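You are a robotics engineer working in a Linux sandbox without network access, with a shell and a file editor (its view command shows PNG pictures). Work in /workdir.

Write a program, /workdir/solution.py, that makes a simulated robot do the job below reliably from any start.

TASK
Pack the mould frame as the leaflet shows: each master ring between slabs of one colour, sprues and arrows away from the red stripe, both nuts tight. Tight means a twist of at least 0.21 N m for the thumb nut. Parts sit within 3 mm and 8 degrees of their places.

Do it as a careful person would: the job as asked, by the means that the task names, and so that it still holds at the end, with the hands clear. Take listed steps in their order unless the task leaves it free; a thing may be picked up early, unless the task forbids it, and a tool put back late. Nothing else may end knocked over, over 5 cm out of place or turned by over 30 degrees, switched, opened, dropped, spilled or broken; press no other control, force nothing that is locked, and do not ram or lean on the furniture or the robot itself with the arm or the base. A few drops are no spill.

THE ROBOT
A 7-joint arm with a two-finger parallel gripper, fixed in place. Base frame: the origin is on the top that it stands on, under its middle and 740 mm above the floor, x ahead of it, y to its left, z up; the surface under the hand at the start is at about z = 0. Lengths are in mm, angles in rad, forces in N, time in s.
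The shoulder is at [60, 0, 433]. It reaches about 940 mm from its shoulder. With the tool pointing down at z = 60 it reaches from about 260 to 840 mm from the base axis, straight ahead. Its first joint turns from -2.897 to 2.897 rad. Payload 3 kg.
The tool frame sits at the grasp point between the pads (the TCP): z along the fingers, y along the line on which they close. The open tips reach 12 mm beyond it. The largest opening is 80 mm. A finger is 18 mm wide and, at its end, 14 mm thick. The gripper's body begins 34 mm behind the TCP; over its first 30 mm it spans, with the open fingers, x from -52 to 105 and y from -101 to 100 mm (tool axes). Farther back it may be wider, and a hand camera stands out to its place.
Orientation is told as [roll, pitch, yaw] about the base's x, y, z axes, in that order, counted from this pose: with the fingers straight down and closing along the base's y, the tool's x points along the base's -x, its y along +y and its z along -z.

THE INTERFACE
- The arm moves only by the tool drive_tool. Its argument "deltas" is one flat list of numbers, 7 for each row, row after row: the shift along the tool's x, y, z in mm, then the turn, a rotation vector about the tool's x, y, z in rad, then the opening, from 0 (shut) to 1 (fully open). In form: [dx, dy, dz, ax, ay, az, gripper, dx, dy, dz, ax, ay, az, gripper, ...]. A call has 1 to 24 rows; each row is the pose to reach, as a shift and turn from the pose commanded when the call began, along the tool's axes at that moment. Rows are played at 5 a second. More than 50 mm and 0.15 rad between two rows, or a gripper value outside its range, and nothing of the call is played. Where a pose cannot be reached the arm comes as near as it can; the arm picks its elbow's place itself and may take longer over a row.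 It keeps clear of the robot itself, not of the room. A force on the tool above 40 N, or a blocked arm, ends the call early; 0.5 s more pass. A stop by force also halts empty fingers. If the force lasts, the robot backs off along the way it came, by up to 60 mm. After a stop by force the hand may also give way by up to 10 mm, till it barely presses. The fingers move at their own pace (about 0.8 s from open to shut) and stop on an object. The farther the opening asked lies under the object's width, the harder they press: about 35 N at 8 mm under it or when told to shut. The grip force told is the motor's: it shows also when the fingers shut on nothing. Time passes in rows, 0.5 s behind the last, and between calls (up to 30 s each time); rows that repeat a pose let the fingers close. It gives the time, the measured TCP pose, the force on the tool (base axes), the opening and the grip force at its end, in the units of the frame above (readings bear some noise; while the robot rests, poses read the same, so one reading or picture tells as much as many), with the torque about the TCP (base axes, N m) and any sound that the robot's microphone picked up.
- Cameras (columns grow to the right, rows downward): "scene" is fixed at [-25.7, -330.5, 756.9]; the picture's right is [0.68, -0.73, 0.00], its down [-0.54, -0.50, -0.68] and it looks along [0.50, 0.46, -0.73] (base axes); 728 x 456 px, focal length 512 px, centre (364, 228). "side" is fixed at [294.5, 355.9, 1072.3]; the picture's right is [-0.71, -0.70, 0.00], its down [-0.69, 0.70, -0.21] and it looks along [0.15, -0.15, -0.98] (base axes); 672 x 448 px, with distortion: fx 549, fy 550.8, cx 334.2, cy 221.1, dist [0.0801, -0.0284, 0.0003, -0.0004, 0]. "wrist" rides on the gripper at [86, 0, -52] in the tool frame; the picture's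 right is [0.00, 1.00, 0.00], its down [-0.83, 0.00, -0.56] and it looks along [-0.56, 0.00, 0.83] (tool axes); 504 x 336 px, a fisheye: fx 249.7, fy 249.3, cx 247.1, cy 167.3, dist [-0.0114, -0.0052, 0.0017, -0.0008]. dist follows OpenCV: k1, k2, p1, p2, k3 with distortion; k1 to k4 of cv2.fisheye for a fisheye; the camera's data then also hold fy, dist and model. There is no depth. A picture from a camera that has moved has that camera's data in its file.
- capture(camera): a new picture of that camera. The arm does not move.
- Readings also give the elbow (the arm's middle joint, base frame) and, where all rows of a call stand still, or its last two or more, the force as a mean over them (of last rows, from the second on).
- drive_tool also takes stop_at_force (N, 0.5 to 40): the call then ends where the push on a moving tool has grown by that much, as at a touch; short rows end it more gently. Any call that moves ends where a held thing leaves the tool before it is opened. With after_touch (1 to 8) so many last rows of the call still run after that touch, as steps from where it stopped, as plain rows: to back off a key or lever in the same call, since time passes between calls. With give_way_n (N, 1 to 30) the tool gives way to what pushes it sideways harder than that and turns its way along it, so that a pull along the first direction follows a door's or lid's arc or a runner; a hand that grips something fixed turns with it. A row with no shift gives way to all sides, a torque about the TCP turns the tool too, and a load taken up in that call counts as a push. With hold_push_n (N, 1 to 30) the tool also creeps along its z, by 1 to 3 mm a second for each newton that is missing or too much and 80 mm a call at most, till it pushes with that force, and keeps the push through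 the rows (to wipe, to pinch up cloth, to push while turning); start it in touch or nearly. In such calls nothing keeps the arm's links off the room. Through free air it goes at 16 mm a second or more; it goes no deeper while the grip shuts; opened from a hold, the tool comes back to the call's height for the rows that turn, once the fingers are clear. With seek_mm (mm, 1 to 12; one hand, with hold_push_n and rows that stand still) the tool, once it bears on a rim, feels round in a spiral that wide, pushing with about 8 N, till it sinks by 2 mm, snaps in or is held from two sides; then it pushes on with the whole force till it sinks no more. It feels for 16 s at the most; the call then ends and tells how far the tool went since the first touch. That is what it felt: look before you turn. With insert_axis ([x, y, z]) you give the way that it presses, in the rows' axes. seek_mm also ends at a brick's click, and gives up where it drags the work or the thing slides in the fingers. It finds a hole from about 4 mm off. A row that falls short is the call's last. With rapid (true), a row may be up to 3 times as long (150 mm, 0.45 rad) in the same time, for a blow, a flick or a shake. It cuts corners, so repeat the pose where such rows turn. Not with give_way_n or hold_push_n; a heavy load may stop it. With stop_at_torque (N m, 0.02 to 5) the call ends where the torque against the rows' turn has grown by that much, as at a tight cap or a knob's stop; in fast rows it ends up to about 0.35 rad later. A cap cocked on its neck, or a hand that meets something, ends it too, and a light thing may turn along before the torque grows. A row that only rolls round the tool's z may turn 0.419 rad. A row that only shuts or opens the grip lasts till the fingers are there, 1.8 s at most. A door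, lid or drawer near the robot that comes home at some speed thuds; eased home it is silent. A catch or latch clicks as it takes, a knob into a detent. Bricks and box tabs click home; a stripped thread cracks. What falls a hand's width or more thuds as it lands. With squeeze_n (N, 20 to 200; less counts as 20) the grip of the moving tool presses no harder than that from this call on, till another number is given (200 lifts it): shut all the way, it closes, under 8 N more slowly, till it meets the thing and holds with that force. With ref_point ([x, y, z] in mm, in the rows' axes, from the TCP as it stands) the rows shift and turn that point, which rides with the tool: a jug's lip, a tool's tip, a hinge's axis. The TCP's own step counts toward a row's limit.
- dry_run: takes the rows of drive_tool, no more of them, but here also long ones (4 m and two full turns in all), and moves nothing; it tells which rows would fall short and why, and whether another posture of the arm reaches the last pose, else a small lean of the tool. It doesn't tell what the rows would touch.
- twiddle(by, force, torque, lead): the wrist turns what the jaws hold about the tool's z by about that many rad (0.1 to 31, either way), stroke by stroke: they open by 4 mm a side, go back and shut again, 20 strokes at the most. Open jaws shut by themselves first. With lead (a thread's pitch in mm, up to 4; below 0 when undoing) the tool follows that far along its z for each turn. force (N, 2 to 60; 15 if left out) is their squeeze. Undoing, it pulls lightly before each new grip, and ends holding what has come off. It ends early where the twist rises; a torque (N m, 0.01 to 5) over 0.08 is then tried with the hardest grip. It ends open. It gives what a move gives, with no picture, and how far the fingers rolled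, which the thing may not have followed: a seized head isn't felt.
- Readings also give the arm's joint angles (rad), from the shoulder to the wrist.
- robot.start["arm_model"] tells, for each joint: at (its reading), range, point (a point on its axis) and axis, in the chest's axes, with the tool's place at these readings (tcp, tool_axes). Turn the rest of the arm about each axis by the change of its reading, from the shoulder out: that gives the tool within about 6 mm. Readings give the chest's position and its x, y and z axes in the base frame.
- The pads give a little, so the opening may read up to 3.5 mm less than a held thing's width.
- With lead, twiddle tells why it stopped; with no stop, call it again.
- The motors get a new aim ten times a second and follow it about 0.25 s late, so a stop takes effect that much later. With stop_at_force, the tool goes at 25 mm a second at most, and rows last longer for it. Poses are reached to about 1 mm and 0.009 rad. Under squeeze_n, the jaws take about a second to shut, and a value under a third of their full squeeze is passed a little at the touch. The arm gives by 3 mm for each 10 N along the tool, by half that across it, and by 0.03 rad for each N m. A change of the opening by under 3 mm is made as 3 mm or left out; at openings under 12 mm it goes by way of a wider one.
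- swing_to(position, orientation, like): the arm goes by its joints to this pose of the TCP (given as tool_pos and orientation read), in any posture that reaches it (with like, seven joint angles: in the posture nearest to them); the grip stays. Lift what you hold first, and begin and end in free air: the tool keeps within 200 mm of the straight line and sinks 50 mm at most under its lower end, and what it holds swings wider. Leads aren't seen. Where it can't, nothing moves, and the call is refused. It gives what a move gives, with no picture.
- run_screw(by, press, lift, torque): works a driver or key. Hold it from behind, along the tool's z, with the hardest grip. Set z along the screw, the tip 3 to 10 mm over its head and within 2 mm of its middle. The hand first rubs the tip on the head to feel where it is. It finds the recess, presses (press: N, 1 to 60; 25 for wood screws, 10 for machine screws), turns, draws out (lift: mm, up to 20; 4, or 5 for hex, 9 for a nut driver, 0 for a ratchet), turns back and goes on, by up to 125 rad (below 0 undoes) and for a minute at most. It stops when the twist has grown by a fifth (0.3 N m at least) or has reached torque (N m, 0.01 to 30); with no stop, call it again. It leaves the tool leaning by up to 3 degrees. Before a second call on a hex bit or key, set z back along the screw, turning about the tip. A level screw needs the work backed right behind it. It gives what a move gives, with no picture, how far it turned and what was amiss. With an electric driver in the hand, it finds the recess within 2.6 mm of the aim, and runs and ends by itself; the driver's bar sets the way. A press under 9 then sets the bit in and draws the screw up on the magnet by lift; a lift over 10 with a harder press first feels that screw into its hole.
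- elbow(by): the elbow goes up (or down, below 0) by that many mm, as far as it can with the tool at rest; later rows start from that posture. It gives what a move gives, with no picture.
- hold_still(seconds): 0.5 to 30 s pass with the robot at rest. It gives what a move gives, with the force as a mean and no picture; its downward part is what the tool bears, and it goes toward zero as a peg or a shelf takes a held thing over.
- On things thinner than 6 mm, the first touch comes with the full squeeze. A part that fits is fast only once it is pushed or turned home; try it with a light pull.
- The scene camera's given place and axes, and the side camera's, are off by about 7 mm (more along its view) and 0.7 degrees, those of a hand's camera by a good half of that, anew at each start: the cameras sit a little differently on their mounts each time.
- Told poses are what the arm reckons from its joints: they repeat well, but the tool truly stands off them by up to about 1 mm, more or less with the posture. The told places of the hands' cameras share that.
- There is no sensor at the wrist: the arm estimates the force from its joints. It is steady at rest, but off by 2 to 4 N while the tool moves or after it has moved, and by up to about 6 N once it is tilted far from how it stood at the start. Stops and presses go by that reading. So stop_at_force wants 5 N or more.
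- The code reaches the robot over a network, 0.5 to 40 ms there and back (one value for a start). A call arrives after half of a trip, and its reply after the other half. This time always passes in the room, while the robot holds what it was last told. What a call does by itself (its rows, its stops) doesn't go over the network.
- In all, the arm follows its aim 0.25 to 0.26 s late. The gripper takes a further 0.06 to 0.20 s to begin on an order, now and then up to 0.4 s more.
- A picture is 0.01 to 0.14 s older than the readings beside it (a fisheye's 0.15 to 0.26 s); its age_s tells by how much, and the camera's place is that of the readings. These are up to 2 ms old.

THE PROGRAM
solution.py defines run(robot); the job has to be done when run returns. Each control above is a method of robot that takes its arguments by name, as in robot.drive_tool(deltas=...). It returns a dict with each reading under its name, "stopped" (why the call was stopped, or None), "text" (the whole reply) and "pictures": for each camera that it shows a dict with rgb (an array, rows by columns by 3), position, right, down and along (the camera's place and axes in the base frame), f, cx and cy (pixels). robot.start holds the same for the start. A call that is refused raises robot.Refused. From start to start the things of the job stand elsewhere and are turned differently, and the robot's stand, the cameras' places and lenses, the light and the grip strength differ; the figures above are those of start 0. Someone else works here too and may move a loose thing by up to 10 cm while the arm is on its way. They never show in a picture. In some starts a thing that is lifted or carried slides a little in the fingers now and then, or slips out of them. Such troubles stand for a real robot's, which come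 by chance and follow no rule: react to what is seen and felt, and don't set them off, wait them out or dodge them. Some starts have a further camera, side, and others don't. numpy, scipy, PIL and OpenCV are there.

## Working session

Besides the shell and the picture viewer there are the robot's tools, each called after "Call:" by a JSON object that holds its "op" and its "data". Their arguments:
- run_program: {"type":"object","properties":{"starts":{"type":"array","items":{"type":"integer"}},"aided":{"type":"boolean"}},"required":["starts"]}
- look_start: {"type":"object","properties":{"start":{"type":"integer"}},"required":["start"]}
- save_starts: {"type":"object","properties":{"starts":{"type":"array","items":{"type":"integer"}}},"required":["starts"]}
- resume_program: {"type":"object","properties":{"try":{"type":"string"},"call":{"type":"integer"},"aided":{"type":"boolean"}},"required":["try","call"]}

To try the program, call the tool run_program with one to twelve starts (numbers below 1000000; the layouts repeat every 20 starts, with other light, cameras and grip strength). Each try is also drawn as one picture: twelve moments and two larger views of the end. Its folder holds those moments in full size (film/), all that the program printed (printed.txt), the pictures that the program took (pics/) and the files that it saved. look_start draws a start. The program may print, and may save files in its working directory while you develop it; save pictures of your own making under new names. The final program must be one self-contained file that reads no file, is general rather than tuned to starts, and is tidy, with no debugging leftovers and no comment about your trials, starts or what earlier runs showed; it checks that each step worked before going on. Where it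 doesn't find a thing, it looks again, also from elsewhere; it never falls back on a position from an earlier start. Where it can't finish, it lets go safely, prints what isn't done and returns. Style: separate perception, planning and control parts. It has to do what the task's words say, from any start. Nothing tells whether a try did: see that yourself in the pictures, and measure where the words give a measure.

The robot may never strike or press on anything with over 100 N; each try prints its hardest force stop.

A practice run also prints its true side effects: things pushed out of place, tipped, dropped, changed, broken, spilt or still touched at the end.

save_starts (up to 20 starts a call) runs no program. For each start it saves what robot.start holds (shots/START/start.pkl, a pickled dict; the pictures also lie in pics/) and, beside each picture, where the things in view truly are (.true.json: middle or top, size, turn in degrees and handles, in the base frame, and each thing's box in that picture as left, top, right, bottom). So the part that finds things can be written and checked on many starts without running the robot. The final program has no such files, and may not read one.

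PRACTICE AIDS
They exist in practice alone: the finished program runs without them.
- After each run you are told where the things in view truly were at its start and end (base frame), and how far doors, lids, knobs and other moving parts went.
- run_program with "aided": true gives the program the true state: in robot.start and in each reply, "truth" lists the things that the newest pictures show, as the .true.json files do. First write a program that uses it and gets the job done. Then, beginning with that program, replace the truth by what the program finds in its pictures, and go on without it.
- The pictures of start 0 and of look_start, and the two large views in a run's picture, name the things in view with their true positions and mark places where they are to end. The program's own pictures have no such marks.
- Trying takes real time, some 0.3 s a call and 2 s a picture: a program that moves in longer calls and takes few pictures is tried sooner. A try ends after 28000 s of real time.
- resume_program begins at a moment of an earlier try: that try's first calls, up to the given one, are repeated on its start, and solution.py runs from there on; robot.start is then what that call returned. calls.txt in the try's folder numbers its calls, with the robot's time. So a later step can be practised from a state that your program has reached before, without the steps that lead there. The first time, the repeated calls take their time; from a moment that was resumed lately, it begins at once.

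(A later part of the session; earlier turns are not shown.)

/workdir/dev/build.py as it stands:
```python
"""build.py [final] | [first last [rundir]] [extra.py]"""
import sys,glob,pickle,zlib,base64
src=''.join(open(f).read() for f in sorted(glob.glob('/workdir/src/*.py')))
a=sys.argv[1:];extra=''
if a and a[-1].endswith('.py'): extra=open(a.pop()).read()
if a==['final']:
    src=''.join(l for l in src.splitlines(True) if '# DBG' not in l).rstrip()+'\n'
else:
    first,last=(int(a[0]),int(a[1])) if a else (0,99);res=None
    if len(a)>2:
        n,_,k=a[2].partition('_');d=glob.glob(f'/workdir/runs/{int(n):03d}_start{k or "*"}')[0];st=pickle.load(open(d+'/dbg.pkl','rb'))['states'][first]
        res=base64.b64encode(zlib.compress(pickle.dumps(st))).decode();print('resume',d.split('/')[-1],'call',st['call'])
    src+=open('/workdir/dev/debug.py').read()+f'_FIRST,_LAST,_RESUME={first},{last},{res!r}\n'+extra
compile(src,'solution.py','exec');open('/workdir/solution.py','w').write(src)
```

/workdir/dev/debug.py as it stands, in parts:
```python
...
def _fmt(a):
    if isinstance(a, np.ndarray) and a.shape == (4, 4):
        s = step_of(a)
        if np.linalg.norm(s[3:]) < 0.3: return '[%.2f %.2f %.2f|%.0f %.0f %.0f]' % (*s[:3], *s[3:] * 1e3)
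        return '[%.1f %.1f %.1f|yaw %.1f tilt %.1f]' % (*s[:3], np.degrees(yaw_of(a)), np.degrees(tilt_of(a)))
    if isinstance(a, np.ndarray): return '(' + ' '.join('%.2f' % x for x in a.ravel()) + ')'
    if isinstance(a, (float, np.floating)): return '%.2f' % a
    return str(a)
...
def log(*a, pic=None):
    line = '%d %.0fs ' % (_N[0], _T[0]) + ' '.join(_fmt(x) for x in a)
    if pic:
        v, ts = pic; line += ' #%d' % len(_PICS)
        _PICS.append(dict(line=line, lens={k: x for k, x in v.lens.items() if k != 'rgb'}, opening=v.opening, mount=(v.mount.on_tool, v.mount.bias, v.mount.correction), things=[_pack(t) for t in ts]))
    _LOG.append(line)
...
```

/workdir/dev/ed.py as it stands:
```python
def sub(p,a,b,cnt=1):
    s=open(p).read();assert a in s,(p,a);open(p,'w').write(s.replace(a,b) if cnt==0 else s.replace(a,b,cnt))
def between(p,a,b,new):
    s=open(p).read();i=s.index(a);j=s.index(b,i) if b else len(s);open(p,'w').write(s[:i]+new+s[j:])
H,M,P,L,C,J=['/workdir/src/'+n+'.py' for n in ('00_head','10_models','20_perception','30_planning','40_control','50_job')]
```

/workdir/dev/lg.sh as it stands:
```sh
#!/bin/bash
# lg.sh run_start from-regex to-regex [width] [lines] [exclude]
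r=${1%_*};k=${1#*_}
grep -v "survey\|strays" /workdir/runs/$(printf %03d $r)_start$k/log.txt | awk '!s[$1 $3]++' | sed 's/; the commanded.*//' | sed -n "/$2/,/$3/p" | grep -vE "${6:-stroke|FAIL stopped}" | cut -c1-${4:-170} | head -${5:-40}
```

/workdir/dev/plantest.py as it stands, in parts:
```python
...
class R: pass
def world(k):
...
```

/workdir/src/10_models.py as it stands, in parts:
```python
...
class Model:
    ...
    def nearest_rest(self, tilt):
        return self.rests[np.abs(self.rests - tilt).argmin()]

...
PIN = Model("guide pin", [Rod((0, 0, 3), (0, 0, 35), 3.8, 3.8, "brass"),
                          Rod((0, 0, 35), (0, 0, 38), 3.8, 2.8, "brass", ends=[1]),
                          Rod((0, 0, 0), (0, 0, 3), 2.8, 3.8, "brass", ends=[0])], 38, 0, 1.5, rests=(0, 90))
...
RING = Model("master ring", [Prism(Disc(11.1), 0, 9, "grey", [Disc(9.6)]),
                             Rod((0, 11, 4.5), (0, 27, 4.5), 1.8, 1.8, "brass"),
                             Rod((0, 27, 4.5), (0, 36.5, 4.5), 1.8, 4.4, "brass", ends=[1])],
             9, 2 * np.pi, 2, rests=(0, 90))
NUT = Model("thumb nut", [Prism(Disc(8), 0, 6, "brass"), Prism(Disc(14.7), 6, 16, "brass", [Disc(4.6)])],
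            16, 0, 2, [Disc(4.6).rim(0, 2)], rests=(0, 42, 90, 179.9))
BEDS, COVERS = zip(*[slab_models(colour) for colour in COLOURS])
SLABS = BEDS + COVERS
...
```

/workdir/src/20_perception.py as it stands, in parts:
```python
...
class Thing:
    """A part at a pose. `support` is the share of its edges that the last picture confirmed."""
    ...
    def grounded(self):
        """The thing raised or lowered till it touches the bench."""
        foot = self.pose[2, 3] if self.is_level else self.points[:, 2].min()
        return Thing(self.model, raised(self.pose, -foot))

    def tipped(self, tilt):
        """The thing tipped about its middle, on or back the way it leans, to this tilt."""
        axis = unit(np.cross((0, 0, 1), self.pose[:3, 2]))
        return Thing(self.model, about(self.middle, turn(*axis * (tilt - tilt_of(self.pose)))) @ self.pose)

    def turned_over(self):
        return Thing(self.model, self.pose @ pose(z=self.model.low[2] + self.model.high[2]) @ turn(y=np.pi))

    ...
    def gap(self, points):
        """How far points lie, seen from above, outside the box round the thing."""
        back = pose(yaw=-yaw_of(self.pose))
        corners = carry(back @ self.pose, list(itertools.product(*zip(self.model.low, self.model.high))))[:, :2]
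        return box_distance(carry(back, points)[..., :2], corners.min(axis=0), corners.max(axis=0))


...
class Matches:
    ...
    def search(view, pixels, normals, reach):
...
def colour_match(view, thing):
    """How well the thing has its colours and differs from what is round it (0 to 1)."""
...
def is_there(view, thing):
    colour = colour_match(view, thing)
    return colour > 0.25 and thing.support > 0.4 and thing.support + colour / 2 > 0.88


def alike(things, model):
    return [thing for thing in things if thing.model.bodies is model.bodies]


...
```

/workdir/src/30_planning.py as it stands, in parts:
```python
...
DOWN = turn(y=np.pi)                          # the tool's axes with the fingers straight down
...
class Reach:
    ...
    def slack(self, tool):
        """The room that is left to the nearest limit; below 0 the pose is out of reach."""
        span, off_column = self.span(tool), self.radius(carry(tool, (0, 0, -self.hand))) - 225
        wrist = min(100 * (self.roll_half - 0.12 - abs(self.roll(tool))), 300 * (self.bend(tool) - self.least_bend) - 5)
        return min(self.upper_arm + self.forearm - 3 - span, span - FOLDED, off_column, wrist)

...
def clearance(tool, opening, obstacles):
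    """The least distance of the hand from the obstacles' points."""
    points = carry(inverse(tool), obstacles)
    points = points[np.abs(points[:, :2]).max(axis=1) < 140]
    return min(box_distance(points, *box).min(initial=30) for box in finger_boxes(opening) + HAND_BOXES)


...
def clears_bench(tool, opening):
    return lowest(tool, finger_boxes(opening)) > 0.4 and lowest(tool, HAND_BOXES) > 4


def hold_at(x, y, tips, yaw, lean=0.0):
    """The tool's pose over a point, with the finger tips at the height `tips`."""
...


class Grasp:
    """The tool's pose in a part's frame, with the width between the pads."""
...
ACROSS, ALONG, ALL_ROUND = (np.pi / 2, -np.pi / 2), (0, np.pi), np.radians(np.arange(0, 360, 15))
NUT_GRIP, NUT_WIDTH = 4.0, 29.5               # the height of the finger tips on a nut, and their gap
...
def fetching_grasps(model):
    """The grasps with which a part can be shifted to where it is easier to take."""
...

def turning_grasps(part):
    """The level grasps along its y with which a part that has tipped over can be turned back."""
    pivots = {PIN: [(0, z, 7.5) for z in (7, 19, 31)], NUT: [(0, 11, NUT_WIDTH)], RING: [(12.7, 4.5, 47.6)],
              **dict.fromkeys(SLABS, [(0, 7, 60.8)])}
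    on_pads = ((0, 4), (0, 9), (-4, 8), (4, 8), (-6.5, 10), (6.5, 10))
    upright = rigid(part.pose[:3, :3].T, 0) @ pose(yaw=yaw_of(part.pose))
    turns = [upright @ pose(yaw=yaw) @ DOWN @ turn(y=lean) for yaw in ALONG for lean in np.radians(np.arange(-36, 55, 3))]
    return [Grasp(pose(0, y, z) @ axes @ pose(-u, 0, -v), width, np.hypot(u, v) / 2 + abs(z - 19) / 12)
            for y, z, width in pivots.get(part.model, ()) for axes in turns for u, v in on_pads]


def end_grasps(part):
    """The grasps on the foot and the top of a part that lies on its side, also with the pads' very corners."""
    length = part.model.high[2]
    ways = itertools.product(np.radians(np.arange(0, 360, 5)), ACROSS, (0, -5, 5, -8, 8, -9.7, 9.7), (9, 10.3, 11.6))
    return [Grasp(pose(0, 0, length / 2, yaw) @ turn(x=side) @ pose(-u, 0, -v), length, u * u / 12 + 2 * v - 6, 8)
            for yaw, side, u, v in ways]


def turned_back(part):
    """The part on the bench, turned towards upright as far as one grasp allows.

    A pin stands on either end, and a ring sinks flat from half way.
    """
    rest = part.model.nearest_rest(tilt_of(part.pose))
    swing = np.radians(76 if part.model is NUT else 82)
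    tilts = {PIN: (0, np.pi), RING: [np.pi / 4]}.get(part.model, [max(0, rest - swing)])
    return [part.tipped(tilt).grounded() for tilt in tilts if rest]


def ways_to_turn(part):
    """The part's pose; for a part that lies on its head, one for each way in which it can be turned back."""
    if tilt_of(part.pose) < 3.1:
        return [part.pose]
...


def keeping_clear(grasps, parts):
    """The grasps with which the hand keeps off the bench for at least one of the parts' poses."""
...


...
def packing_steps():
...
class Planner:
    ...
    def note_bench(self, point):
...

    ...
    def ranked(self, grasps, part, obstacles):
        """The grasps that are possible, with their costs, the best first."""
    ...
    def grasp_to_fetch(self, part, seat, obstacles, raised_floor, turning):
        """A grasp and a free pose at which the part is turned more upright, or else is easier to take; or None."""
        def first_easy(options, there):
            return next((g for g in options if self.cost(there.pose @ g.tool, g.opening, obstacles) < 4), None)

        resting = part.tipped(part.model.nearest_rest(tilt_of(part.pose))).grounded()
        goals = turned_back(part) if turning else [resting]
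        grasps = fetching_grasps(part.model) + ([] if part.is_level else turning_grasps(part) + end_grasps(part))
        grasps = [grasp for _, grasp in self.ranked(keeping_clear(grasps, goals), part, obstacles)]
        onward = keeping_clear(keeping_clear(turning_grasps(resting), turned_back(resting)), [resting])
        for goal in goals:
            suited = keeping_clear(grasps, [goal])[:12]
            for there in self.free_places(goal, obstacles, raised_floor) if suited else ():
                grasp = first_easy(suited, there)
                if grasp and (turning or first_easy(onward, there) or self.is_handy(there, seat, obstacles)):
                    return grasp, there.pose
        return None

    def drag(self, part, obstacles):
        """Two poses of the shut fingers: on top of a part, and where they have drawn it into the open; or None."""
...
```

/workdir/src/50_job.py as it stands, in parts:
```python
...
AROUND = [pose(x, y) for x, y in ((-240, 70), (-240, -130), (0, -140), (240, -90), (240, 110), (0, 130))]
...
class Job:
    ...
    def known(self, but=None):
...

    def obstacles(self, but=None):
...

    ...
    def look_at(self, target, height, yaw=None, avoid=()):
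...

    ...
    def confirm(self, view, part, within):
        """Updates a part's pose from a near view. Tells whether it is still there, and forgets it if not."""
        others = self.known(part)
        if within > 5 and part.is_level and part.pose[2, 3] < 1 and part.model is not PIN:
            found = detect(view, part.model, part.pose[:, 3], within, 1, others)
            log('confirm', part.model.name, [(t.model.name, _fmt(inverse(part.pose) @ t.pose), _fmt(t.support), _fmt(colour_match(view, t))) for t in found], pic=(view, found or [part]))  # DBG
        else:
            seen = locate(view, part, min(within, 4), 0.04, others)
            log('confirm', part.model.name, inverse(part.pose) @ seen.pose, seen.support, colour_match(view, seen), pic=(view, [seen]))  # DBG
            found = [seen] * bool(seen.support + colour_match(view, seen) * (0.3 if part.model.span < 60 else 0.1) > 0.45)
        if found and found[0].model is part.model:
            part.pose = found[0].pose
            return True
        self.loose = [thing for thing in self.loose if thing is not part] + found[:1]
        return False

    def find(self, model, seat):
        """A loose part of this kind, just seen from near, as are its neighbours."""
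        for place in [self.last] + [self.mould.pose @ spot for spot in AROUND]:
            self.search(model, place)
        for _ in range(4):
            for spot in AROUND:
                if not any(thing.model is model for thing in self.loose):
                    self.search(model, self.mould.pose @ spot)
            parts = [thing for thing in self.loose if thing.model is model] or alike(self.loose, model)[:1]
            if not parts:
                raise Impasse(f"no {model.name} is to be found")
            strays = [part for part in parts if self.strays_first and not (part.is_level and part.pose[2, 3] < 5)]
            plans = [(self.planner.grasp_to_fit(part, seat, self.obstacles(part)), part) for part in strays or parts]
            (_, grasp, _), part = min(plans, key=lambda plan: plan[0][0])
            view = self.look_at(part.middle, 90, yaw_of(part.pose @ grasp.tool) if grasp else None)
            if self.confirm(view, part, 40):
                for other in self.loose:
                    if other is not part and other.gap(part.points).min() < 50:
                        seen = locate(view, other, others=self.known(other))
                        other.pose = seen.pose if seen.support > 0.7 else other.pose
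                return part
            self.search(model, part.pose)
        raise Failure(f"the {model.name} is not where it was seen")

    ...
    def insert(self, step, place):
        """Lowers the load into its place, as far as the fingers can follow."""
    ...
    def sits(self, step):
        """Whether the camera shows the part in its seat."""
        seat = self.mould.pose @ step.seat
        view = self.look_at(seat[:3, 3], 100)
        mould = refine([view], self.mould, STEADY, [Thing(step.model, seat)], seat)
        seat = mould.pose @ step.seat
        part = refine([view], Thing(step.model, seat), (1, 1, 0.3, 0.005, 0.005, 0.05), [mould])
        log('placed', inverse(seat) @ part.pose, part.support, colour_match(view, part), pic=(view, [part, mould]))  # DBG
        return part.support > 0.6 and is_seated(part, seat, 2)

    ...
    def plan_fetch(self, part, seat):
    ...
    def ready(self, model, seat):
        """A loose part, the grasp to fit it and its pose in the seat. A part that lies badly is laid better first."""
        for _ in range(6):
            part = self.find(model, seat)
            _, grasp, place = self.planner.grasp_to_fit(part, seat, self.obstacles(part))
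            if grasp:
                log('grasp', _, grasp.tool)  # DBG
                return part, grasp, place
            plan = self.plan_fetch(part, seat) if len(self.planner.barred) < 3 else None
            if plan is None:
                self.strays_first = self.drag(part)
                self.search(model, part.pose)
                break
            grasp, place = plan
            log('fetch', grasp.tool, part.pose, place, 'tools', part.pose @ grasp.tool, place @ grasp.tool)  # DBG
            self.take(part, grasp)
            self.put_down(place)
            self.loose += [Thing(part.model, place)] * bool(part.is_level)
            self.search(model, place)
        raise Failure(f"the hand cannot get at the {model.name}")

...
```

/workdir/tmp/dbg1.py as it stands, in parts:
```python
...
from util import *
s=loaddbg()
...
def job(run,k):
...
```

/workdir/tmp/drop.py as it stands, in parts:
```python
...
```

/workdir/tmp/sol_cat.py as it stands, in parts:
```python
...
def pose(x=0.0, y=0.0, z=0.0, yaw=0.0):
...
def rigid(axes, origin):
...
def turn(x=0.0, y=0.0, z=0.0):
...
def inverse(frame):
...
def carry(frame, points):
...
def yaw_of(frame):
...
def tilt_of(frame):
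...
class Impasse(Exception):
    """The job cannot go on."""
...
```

```bash
cd /workdir && cat > tmp/e6.py <<'EOF'
import sys;sys.path.insert(0,'dev')
from ed import *
sub(P,'''    colour = colour_match(view, thing)
    return colour > 0.25 and thing.support > 0.4 and thing.support + colour / 2 > 0.88
''','''    colour, least = colour_match(view, thing), 0.62 if thing.model in SLABS else 0.4
    return colour > 0.25 and thing.support > least and thing.support + colour / 2 > 0.88


def sureness(view, thing):
    """How well a view bears out a thing where it is expected. With small parts the colour counts more."""
    return thing.support + colour_match(view, thing) * (0.3 if thing.model.span < 60 else 0.1)
''')
sub(J,'''bool(seen.support + colour_match(view, seen) * (0.3 if part.model.span < 60 else 0.1) > 0.45)''','''bool(sureness(view, seen) > 0.45)''')
sub(J,'''return part.support > 0.6 and is_seated''','''return sureness(view, part) > 0.6 and is_seated''')
between(J,'''    def find(self, model, seat):''','''            strays = [part''','''    def at_hand(self, model):
        """The loose parts of a kind. Looks again if one is missing, or may have been taken for its twin."""
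        self.search(model, self.last)
        if not any(thing.model is model for thing in self.loose):
            for twin in alike(self.loose, model):
                self.confirm(self.look_at(twin.middle, 90), twin, 40)
                self.search(model, twin.pose)
        for spot in AROUND:
            self.search(model, self.mould.pose @ spot)
        return [thing for thing in self.loose if thing.model is model]

    def find(self, model, seat):
        """A loose part of this kind, just seen from near, as are its neighbours."""
        for attempt in range(4):
            parts = self.at_hand(model)
            if not parts and attempt > 1:
                raise Impasse(f"no {model.name} is to be found")
            if not parts:
                continue
''')
sub(J,'''                return part
            self.search(model, part.pose)
''','''                return part
            self.last = part.pose
''')
EOF
python3 tmp/e6.py; python3 dev/build.py; cd dev; (timeout 560 python3 plantest.py - 0 1 2 3 4 5 6 7 8 9 10 11 12 13 14 15 16 17 18 19 > ../tmp/p1.txt 2>&1 & timeout 560 python3 straytest.py 31_36:44 31_20:110 31_22:72 31_3:69 > ../tmp/p2.txt 2>&1; wait); sed 's/orange cover: \(view z140, \)\?fetch [0-9]*mm [01]s/oc/; s/window frame: fetch [0-9]*mm [01]s/wf/; s/blue bed: \(view z140, \)\?fetch [0-9]*mm [01]s/bb/' ../tmp/p1.txt | cut -c1-200; cut -c1-200 ../tmp/p2.txt
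```

```text
0 wf | oc
1 bb | wf, to slack -5, carry slack -3 | oc
2 wf | oc
3 wf | oc
4 wf | oc
5 oc
6 wf | oc
7 wf | oc
8 bb | wf | oc
9 bb | wf | oc
10 bb | wf | oc
11 wf | oc
12 wf | oc
13 wf | oc
14 wf | oc
15 bb | wf | oc
16 oc
17 bb | wf | pink cover: fetch 18mm 2s | oc
18 bb | wf | oc
19 bb | wf, to slack -3 | oc

 31_36 44 pink cover 15s [631.3 -188.2 12.1|yaw 26.6 tilt 179.9] 0.67/0.68/0.54/1.00 old [629.8 -187.9 0.0|yaw -153.4 tilt 0.0] 0.39

 31_20 110 master ring 11s [492.97 256.98 0.00|-0 -0 -184] 0.59/0.58/0.62/0.78 old [492.0 258.9 14.8|yaw -11.3 tilt 165.6] 0.63

 31_22 72 master ring 10s [513.3 226.0 1.3|yaw 20.5 tilt 0.0] 0.53/0.52/0.59/0.75 old [512.1 227.5 14.1|yaw 20.4 tilt 164.0] 0.61

 31_3 69 master ring 12s [511.4 -185.6 8.8|yaw -80.8 tilt 52.3] 0.64/0.66/0.48/0.63 old [511.4 -185.6 8.8|yaw -80.8 tilt 52.3] 0.64
```

```bash
cd /workdir && cat > tmp/after.py <<'EOF'
def _before(job):
    job.arm.aim=job.arm.pose;job.arm.opening=job.arm.width;_N[0]=0
EOF
cat > tmp/t4.py <<'EOF'
from dbg1 import *
import time
j=job('31_36',3);b=[t for t in j.loose if t.model is s.BEDS[0]][0];b.pose=s.pose(631.3,-188.2,12.1,np.radians(26.6))@s.turn(y=3.14);seat=j.mould.pose@s.packing_steps()[3].seat
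for _ in range(4):
    t=time.time();r=j.plan_fetch(b,seat);print('%.0fs'%(time.time()-t),r and [s._fmt(x) for x in (b.pose@r[0].tool,r[1],r[1]@r[0].tool)])
    if not r: break
    n=s.Thing(b.model,r[1]);b.pose=n.tipped(b.model.nearest_rest(s.tilt_of(r[1]))).grounded().pose
    if b.is_level: break
j=job('31_3',7)
for b in j.loose:
    if b.model is s.RING and not b.is_level: t=time.time();print(s._fmt(b.pose),[s._fmt(x) for x in j.planner.drag(b,j.obstacles(b))],time.time()-t)
EOF
python3 tmp/t4.py; python3 dev/build.py 3 3 31_36 tmp/after.py
```

```text
2s None
[526.7 -185.3 9.5|yaw -72.8 tilt 56.8] ['[529.1 -183.3 33.9|yaw 90.0 tilt 180.0]', '[529.1 -148.3 33.9|yaw 90.0 tilt 180.0]'] 1.7154786586761475
resume 031_start36 call 190
```

```bash
cd /workdir && cat > tmp/t5.py <<'EOF'
from dbg1 import *
j=job('31_36',3);b=[t for t in j.loose if t.model is s.BEDS[0]][0];b.pose=s.pose(631.3,-188.2,12.1,np.radians(26.6))@s.turn(y=3.14);seat=j.mould.pose@s.packing_steps()[3].seat
O=j.obstacles(b)
for p in s.ways_to_turn(b)+[b.tipped(np.pi/2).grounded().pose]:
    b.pose=p;G=s.turning_grasps(b);T=s.turned_back(b);A=s.keeping_clear(s.keeping_clear(G,[b]),T);print(s._fmt(T[0].pose),len(G),len(A),len(j.planner.ranked(G,b,O)),len(j.planner.ranked(A,b,O)),max(s.clearance(b.pose@g.tool,g.opening,O) for g in G))
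print([(t.model.name,round(t.gap(b.points).min())) for t in j.known(b) if t.gap(b.points).min()<40])
EOF
python3 tmp/t5.py
```

```text
[625.1 -191.3 23.9|yaw 26.6 tilt 97.9] 372 4 0 0 1.2212686040445766
[637.5 -185.1 23.9|yaw -153.4 tilt 97.9] 372 4 0 0 1.2069658204439337
[630.4 -188.6 1.1|yaw 26.6 tilt 8.0] 372 12 123 2 8.450000004926174
[('blue cover', 11)]
```

```bash
cd /workdir && cat > tmp/e7.py <<'EOF'
import sys;sys.path.insert(0,'dev')
from ed import *
between(L,'''def turning_grasps(part):''','''def end_grasps''','''def turning_grasps(part):
    """The level grasps along its y with which a part that has tipped over can be turned back."""
    pivots = {PIN: [((0, 0, z), 7.5, abs(z - 19) / 12) for z in (7, 19, 31)],
              NUT: [((0, 0, 11), NUT_WIDTH, 1)], RING: [((0, 12.7, 4.5), 47.6, 1)],
              **dict.fromkeys(SLABS, [((x, 0, 7), 60.8, abs(x) / 10) for x in (-12, 0, 12)])}
    on_pads = ((0, 4), (0, 9), (-4, 8), (4, 8), (-6.5, 10), (6.5, 10))
    upright = rigid(part.pose[:3, :3].T, 0) @ pose(yaw=yaw_of(part.pose))
    turns = [upright @ pose(yaw=yaw) @ DOWN @ turn(y=lean) for yaw in ALONG for lean in np.radians(range(-36, 55, 3))]
    return [Grasp(pose(*pivot) @ axes @ pose(-u, 0, -v), width, cost + np.hypot(u, v) / 2)
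            for pivot, width, cost in pivots.get(part.model, ()) for axes in turns for u, v in on_pads]


''')
sub(L,'''def turned_back(part):''','''def any_grasps(part):
    """All grasps that suit the way in which a part lies."""
    grasps = fetching_grasps(part.model)
    if part.model in SLABS and tilt_of(part.pose) > 2:
        for grasp in grasps:
            grasp.tool = inverse(part.pose) @ part.turned_over().pose @ grasp.tool
    return grasps if part.is_level else grasps + turning_grasps(part) + end_grasps(part)


def turned_back(part):''')
sub(L,'''        grasps = fetching_grasps(part.model) + ([] if part.is_level else turning_grasps(part) + end_grasps(part))
        grasps = [grasp for _, grasp in self.ranked(keeping_clear(grasps, goals), part, obstacles)]''','''        grasps = [grasp for _, grasp in self.ranked(keeping_clear(any_grasps(part), goals), part, obstacles)]''')
EOF
python3 tmp/e7.py; python3 dev/build.py; python3 tmp/t4.py; python3 dev/build.py 3 3 31_36 tmp/after.py
```

```text
1s ['[646.5 -180.6 20.1|yaw 26.6 tilt 140.1]', '[647.1 -194.8 23.9|yaw 71.6 tilt 97.9]', '[645.4 -200.1 41.8|yaw 71.6 tilt 137.9]']
1s ['[652.8 -177.6 26.7|yaw -108.4 tilt 144.0]', '[667.0 -135.1 1.1|yaw 71.6 tilt 8.0]', '[666.5 -136.7 19.7|yaw -108.4 tilt 134.0]']
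[526.7 -185.3 9.5|yaw -72.8 tilt 56.8] ['[529.1 -183.3 33.9|yaw 90.0 tilt 180.0]', '[529.1 -148.3 33.9|yaw 90.0 tilt 180.0]'] 1.7679646015167236
resume 031_start36 call 190
```

Call:
{"op": "resume_program", "data": {"try": "031_start36", "call": 202, "aided": true}}

```text
start 36: the program ran to its end; ended at 576 s after 144 calls; force stops 0; side effects: none; picture: runs/032_start36/film.png
truly, at the start (base frame, mm): guide pin middle [691.0, -345.0, 23.0], turned 21.0 degrees; guide pin middle [635.0, -366.0, 23.0], turned 21.0 degrees; window frame middle [326.0, -59.0, 6.0], turned 175.0 degrees; window frame middle [174.0, -273.0, 6.0], turned 160.0 degrees; pink rubber bed middle [627.0, -173.0, 6.0], turned -165.0 degrees; pink rubber cover middle [717.0, -264.0, 6.0], turned 166.0 degrees; master ring middle [548.0, -111.0, 5.0], turned 100.0 degrees; orange rubber bed middle [646.0, -26.0, 6.0], turned 146.0 degrees; orange rubber cover middle [840.0, -292.0, 6.0], turned 159.0 degrees; master ring middle [453.0, -149.0, 5.0], turned 78.0 degrees; blue rubber bed middle [823.0, -108.0, 6.0], turned -177.0 degrees; blue rubber cover middle [635.0, -261.0, 6.0], turned -169.0 degrees; master ring middle [378.0, -153.0, 5.0], turned 98.0 degrees; press plate middle [437.0, -364.0, 14.0], turned 178.0 degrees; thumb nut middle [282.0, -392.0, 8.0], turned -17.0 degrees; thumb nut middle [200.0, -449.0, 8.0], turned -18.0 degrees
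truly, at the end (base frame, mm): guide pin middle [364.0, -273.0, 24.0], turned -10.0 degrees; guide pin middle [556.0, -215.0, 24.0], turned 18.0 degrees; window frame middle [326.0, -59.0, 6.0], turned 175.0 degrees; window frame middle [460.0, -244.0, 20.0], turned 180.0 degrees; pink rubber bed middle [518.0, -243.0, 20.0], turned 180.0 degrees; pink rubber cover middle [717.0, -264.0, 6.0], turned 166.0 degrees; master ring middle [548.0, -111.0, 5.0], turned 100.0 degrees; orange rubber bed middle [646.0, -26.0, 6.0], turned 146.0 degrees; orange rubber cover middle [840.0, -292.0, 6.0], turned 159.0 degrees; master ring middle [453.0, -149.0, 5.0], turned 78.0 degrees; blue rubber bed middle [823.0, -108.0, 6.0], turned -177.0 degrees; blue rubber cover middle [635.0, -261.0, 6.0], turned -169.0 degrees; master ring middle [378.0, -153.0, 5.0], turned 98.0 degrees; press plate middle [437.0, -364.0, 14.0], turned 178.0 degrees; thumb nut middle [282.0, -392.0, 8.0], turned -17.0 degrees; thumb nut middle [200.0, -449.0, 8.0], turned -18.0 degrees
```

```bash
cd /workdir && dev/lg.sh 32_36 "step 3" DONE 150 30 "inhand|confirm"; cat > tmp/nofetch.py <<'EOF'
_pf=Job.plan_fetch;_ONCE=[1]
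def _pf2(self,*a): return _pf(self,*a) if not _ONCE or not _ONCE.pop() else None
Job.plan_fetch=_pf2
EOF
python3 dev/build.py 7 7 31_3 tmp/nofetch.py
```

```text
0 0s == step 3 pink bed real 0
14 338s stray pink bed [631.0 -189.0 12.1|yaw 26.6 tilt 179.9] 0.73 0.75 0.48 1.00 #1
17 355s fetch [-17.0 -0.0 -8.0|yaw -0.0 tilt 40.0] [629.3 -189.3 12.1|yaw 26.7 tilt 179.9] [695.1 -120.4 23.9|yaw 26.7 tilt 97.9] tools [644.5 -181.6 
23 367s shut 57.10 [-0.77 0.03 0.57|-0 -2 -5] 0.64 #9
45 398s stray pink bed [693.8 -120.9 22.9|yaw -153.4 tilt 90.0] 0.65 0.71 0.51 0.98 #10
48 413s fetch [4.0 -0.1 7.0|yaw 179.2 tilt 90.0] [694.0 -120.8 22.9|yaw -152.9 tilt 90.0] [640.0 -120.8 22.9|yaw -152.9 tilt 90.0] tools [700.3 -117.6
55 430s shut 58.10 [0.81 0.56 0.05|1 -2 -20] 0.67 #18
77 457s stray pink bed [640.7 -120.2 22.8|yaw -154.7 tilt 90.0] 0.63 0.71 0.48 0.96 #19
80 472s fetch [17.7 -0.1 14.0|yaw 179.4 tilt 141.0] [640.6 -120.3 22.8|yaw -154.6 tilt 90.0] [610.1 -99.7 1.2|yaw -154.0 tilt 8.0] tools [653.3 -114.4
87 485s shut 58.10 [-0.38 -0.64 -0.29|1 0 -8] 0.53 #27
109 516s stray pink bed [610.6 -98.6 0.0|yaw -153.9 tilt 0.0] 0.79 0.93 0.71 0.99 #28
112 537s grasp 6.49 [0.0 0.0 16.0|yaw 180.0 tilt 180.0]
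118 546s shut 58.10 [-0.53 0.00 0.75|-4 1 -1] 0.79 #36
121 551s align [-0.32 -0.08 -0.41|-1 -1 -1] mould [0.27 0.03 -0.13|-1 2 -2] 0.87 #37
130 562s sunk -0.19 (0.20 2.80 0.50)
139 572s pressed -0.13 (-0.60 1.90 4.90)
144 576s placed [-0.50 -0.40 -0.64|0 -2 6] 0.78 1.00 #38
144 576s DONE
resume 031_start3 call 410
```

Call:
{"op": "resume_program", "data": {"try": "031_start3", "call": 410, "aided": true}}

```text
start 3: the program ran to its end; ended at 796 s after 65 calls; force stops 0; side effects: none; picture: runs/033_start3/film.png
truly, at the start (base frame, mm): guide pin middle [744.0, -361.0, 23.0], turned 26.0 degrees; guide pin middle [690.0, -388.0, 23.0], turned 26.0 degrees; window frame middle [212.0, -175.0, 6.0], turned 180.0 degrees; window frame middle [167.0, -295.0, 6.0], turned -177.0 degrees; pink rubber bed middle [634.0, -155.0, 6.0], turned 165.0 degrees; pink rubber cover middle [709.0, -242.0, 6.0], turned -180.0 degrees; master ring middle [451.0, -79.0, 5.0], turned 72.0 degrees; orange rubber bed middle [582.0, -27.0, 6.0], turned 172.0 degrees; orange rubber cover middle [815.0, -280.0, 6.0], turned 165.0 degrees; master ring middle [486.0, -145.0, 5.0], turned 54.0 degrees; blue rubber bed middle [754.0, -72.0, 6.0], turned -159.0 degrees; blue rubber cover middle [642.0, -243.0, 6.0], turned -170.0 degrees; master ring middle [402.0, -138.0, 5.0], turned 94.0 degrees; press plate middle [460.0, -370.0, 14.0], turned 175.0 degrees; thumb nut middle [307.0, -384.0, 8.0], turned 2.0 degrees; thumb nut middle [192.0, -408.0, 8.0], turned -16.0 degrees
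truly, at the end (base frame, mm): guide pin middle [364.0, -273.0, 24.0], turned -35.0 degrees; guide pin middle [556.0, -215.0, 24.0], turned 55.0 degrees; window frame middle [212.0, -175.0, 6.0], turned 180.0 degrees; window frame middle [460.0, -244.0, 20.0], turned 180.0 degrees; pink rubber bed middle [518.0, -244.0, 20.0], turned 180.0 degrees; pink rubber cover middle [709.0, -242.0, 6.0], turned -180.0 degrees; master ring middle [539.0, -158.0, 5.0], turned 86.0 degrees; orange rubber bed middle [460.0, -244.0, 20.0], turned 180.0 degrees; orange rubber cover middle [815.0, -280.0, 6.0], turned 165.0 degrees; master ring middle [518.0, -249.0, 26.0], turned 180.0 degrees; blue rubber bed middle [402.0, -244.0, 20.0], turned 180.0 degrees; blue rubber cover middle [642.0, -243.0, 6.0], turned -170.0 degrees; master ring middle [460.0, -248.0, 26.0], turned -180.0 degrees; press plate middle [460.0, -370.0, 14.0], turned 175.0 degrees; thumb nut middle [307.0, -384.0, 8.0], turned 2.0 degrees; thumb nut middle [192.0, -408.0, 8.0], turned -16.0 degrees
master ring: the hand cannot get at the master ring
master ring: the master ring is gone from its place
```

```bash
cd /workdir && sed -i 's/len(self.planner.barred) < 3/len(self.planner.barred) < 2/' src/50_job.py && cat > tmp/t6.py <<'EOF'
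import glob,re,numpy as np
for f in sorted(glob.glob('runs/0[23]*/log.txt')):
    seen=set()
    for l in open(f):
        m=re.search(r'(stock|stray) (\w+ \w+) \[(\S+) (\S+) ',l)
        if m:
            r=np.hypot(float(m[3])-60,float(m[4]))
            if r>838 and (m[2],round(r/10)) not in seen: seen.add((m[2],round(r/10)));print(f[5:-8],m[1],m[2],m[3],m[4],round(r),l.split(']')[1][:12].strip())
EOF
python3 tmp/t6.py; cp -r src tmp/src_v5
```

```text
021_start10 stock blue bed 841.7 424.1 889 0.99 0.87
```

```bash
cd /workdir && grep -n "blue bed" runs/021_start10/log.txt | cut -c1-150 | head -6; cat > tmp/t7.py <<'EOF'
import sys;sys.path.insert(0,'/workdir/dev')
from plantest import *
j=world(10);R=j.reach;print(R.upper_arm,R.forearm,R.crank,R.hand)
for lean in (-30,0,20,30,40,45,50,55,58):
  for tips in (2,11):
    best=0
    for yaw in (0,np.pi,np.pi/2):
        for r in np.arange(700,900,2.):
            t=s.hold_at(60+r,0,tips,yaw,np.radians(lean))
            if R.slack(t)>0 and s.clears_bench(t,50):
                c=s.carry(t,[(9,0,12),(-9,0,12)]);best=max(best,(c[c[:,2].argmin(),0]-60));rr=(r,yaw) if best==c[c[:,2].argmin(),0]-60 else rr
    print(lean,tips,round(best),rr,end=' | ')
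  print()
b=[t for t in j.loose if t.model is s.BEDS[2]][0];seat=j.mould.pose@s.packing_steps()[5].seat
for r in (850,860,870,880):
    out=''
    for yaw in np.radians(range(0,180,20)):
        b.pose=s.pose(60,0,0,.6)@s.pose(r,0,0,yaw);j.planner.note_bench(b.pose[:,3]);out+='+' if j.plan_fetch(b,seat) else '-'
    print(r,out)
EOF
python3 dev/build.py; python3 tmp/t7.py
```

```text
11:23 40s stock blue bed [771.7 428.6 0.0|yaw -143.5 tilt 0.0] 0.98 0.95
71:194 263s == step 5 blue bed real 500
72:198 269s confirm blue bed [('blue bed', '[0.31 -0.54 0.00|0 0 2]', '0.96', '0.93')] #31
78:208 278s confirm blue bed [('blue bed', '[-0.16 0.54 0.00|0 0 -8]', '0.98', '0.83')] #34
80:212 289s confirm blue bed [2.50 2.50 0.00|0 0 -20] 0.00 -0.00 #35
81:212 289s FAIL the blue bed is gone from its place
326.6418527990557 392.7810713361834 87.98850765978806 207.0533084010092
-30 2 836 (np.float64(838.0), 0) | -30 11 840 (np.float64(842.0), 0) | 
0 2 781 (np.float64(772.0), 3.141592653589793) | 0 11 783 (np.float64(774.0), 3.141592653589793) | 
20 2 818 (np.float64(822.0), 3.141592653589793) | 20 11 822 (np.float64(826.0), 3.141592653589793) | 
30 2 836 (np.float64(838.0), 3.141592653589793) | 30 11 840 (np.float64(842.0), 3.141592653589793) | 
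40 2 845 (np.float64(844.0), 3.141592653589793) | 40 11 849 (np.float64(848.0), 3.141592653589793) | 
45 2 844 (np.float64(842.0), 3.141592653589793) | 45 11 850 (np.float64(848.0), 3.141592653589793) | 
50 2 0 (np.float64(848.0), 3.141592653589793) | 50 11 847 (np.float64(844.0), 3.141592653589793) | 
55 2 0 (np.float64(844.0), 3.141592653589793) | 55 11 843 (np.float64(838.0), 3.141592653589793) | 
58 2 0 (np.float64(838.0), 3.141592653589793) | 58 11 837 (np.float64(832.0), 3.141592653589793) | 
850 +++++++++
860 ++-++++-+
870 ----++---
880 ---------
```

```bash
cd /workdir && sed -i 's/^_SEED=.*/_SEED=3;_PROB=dict(pin=.4,frame=.5,bed=.25,ring=.4,cover=.25,plate=.5,nut=.5)/' tmp/drop.py && python3 dev/build.py tmp/drop.py
```

```text
(no output)
```

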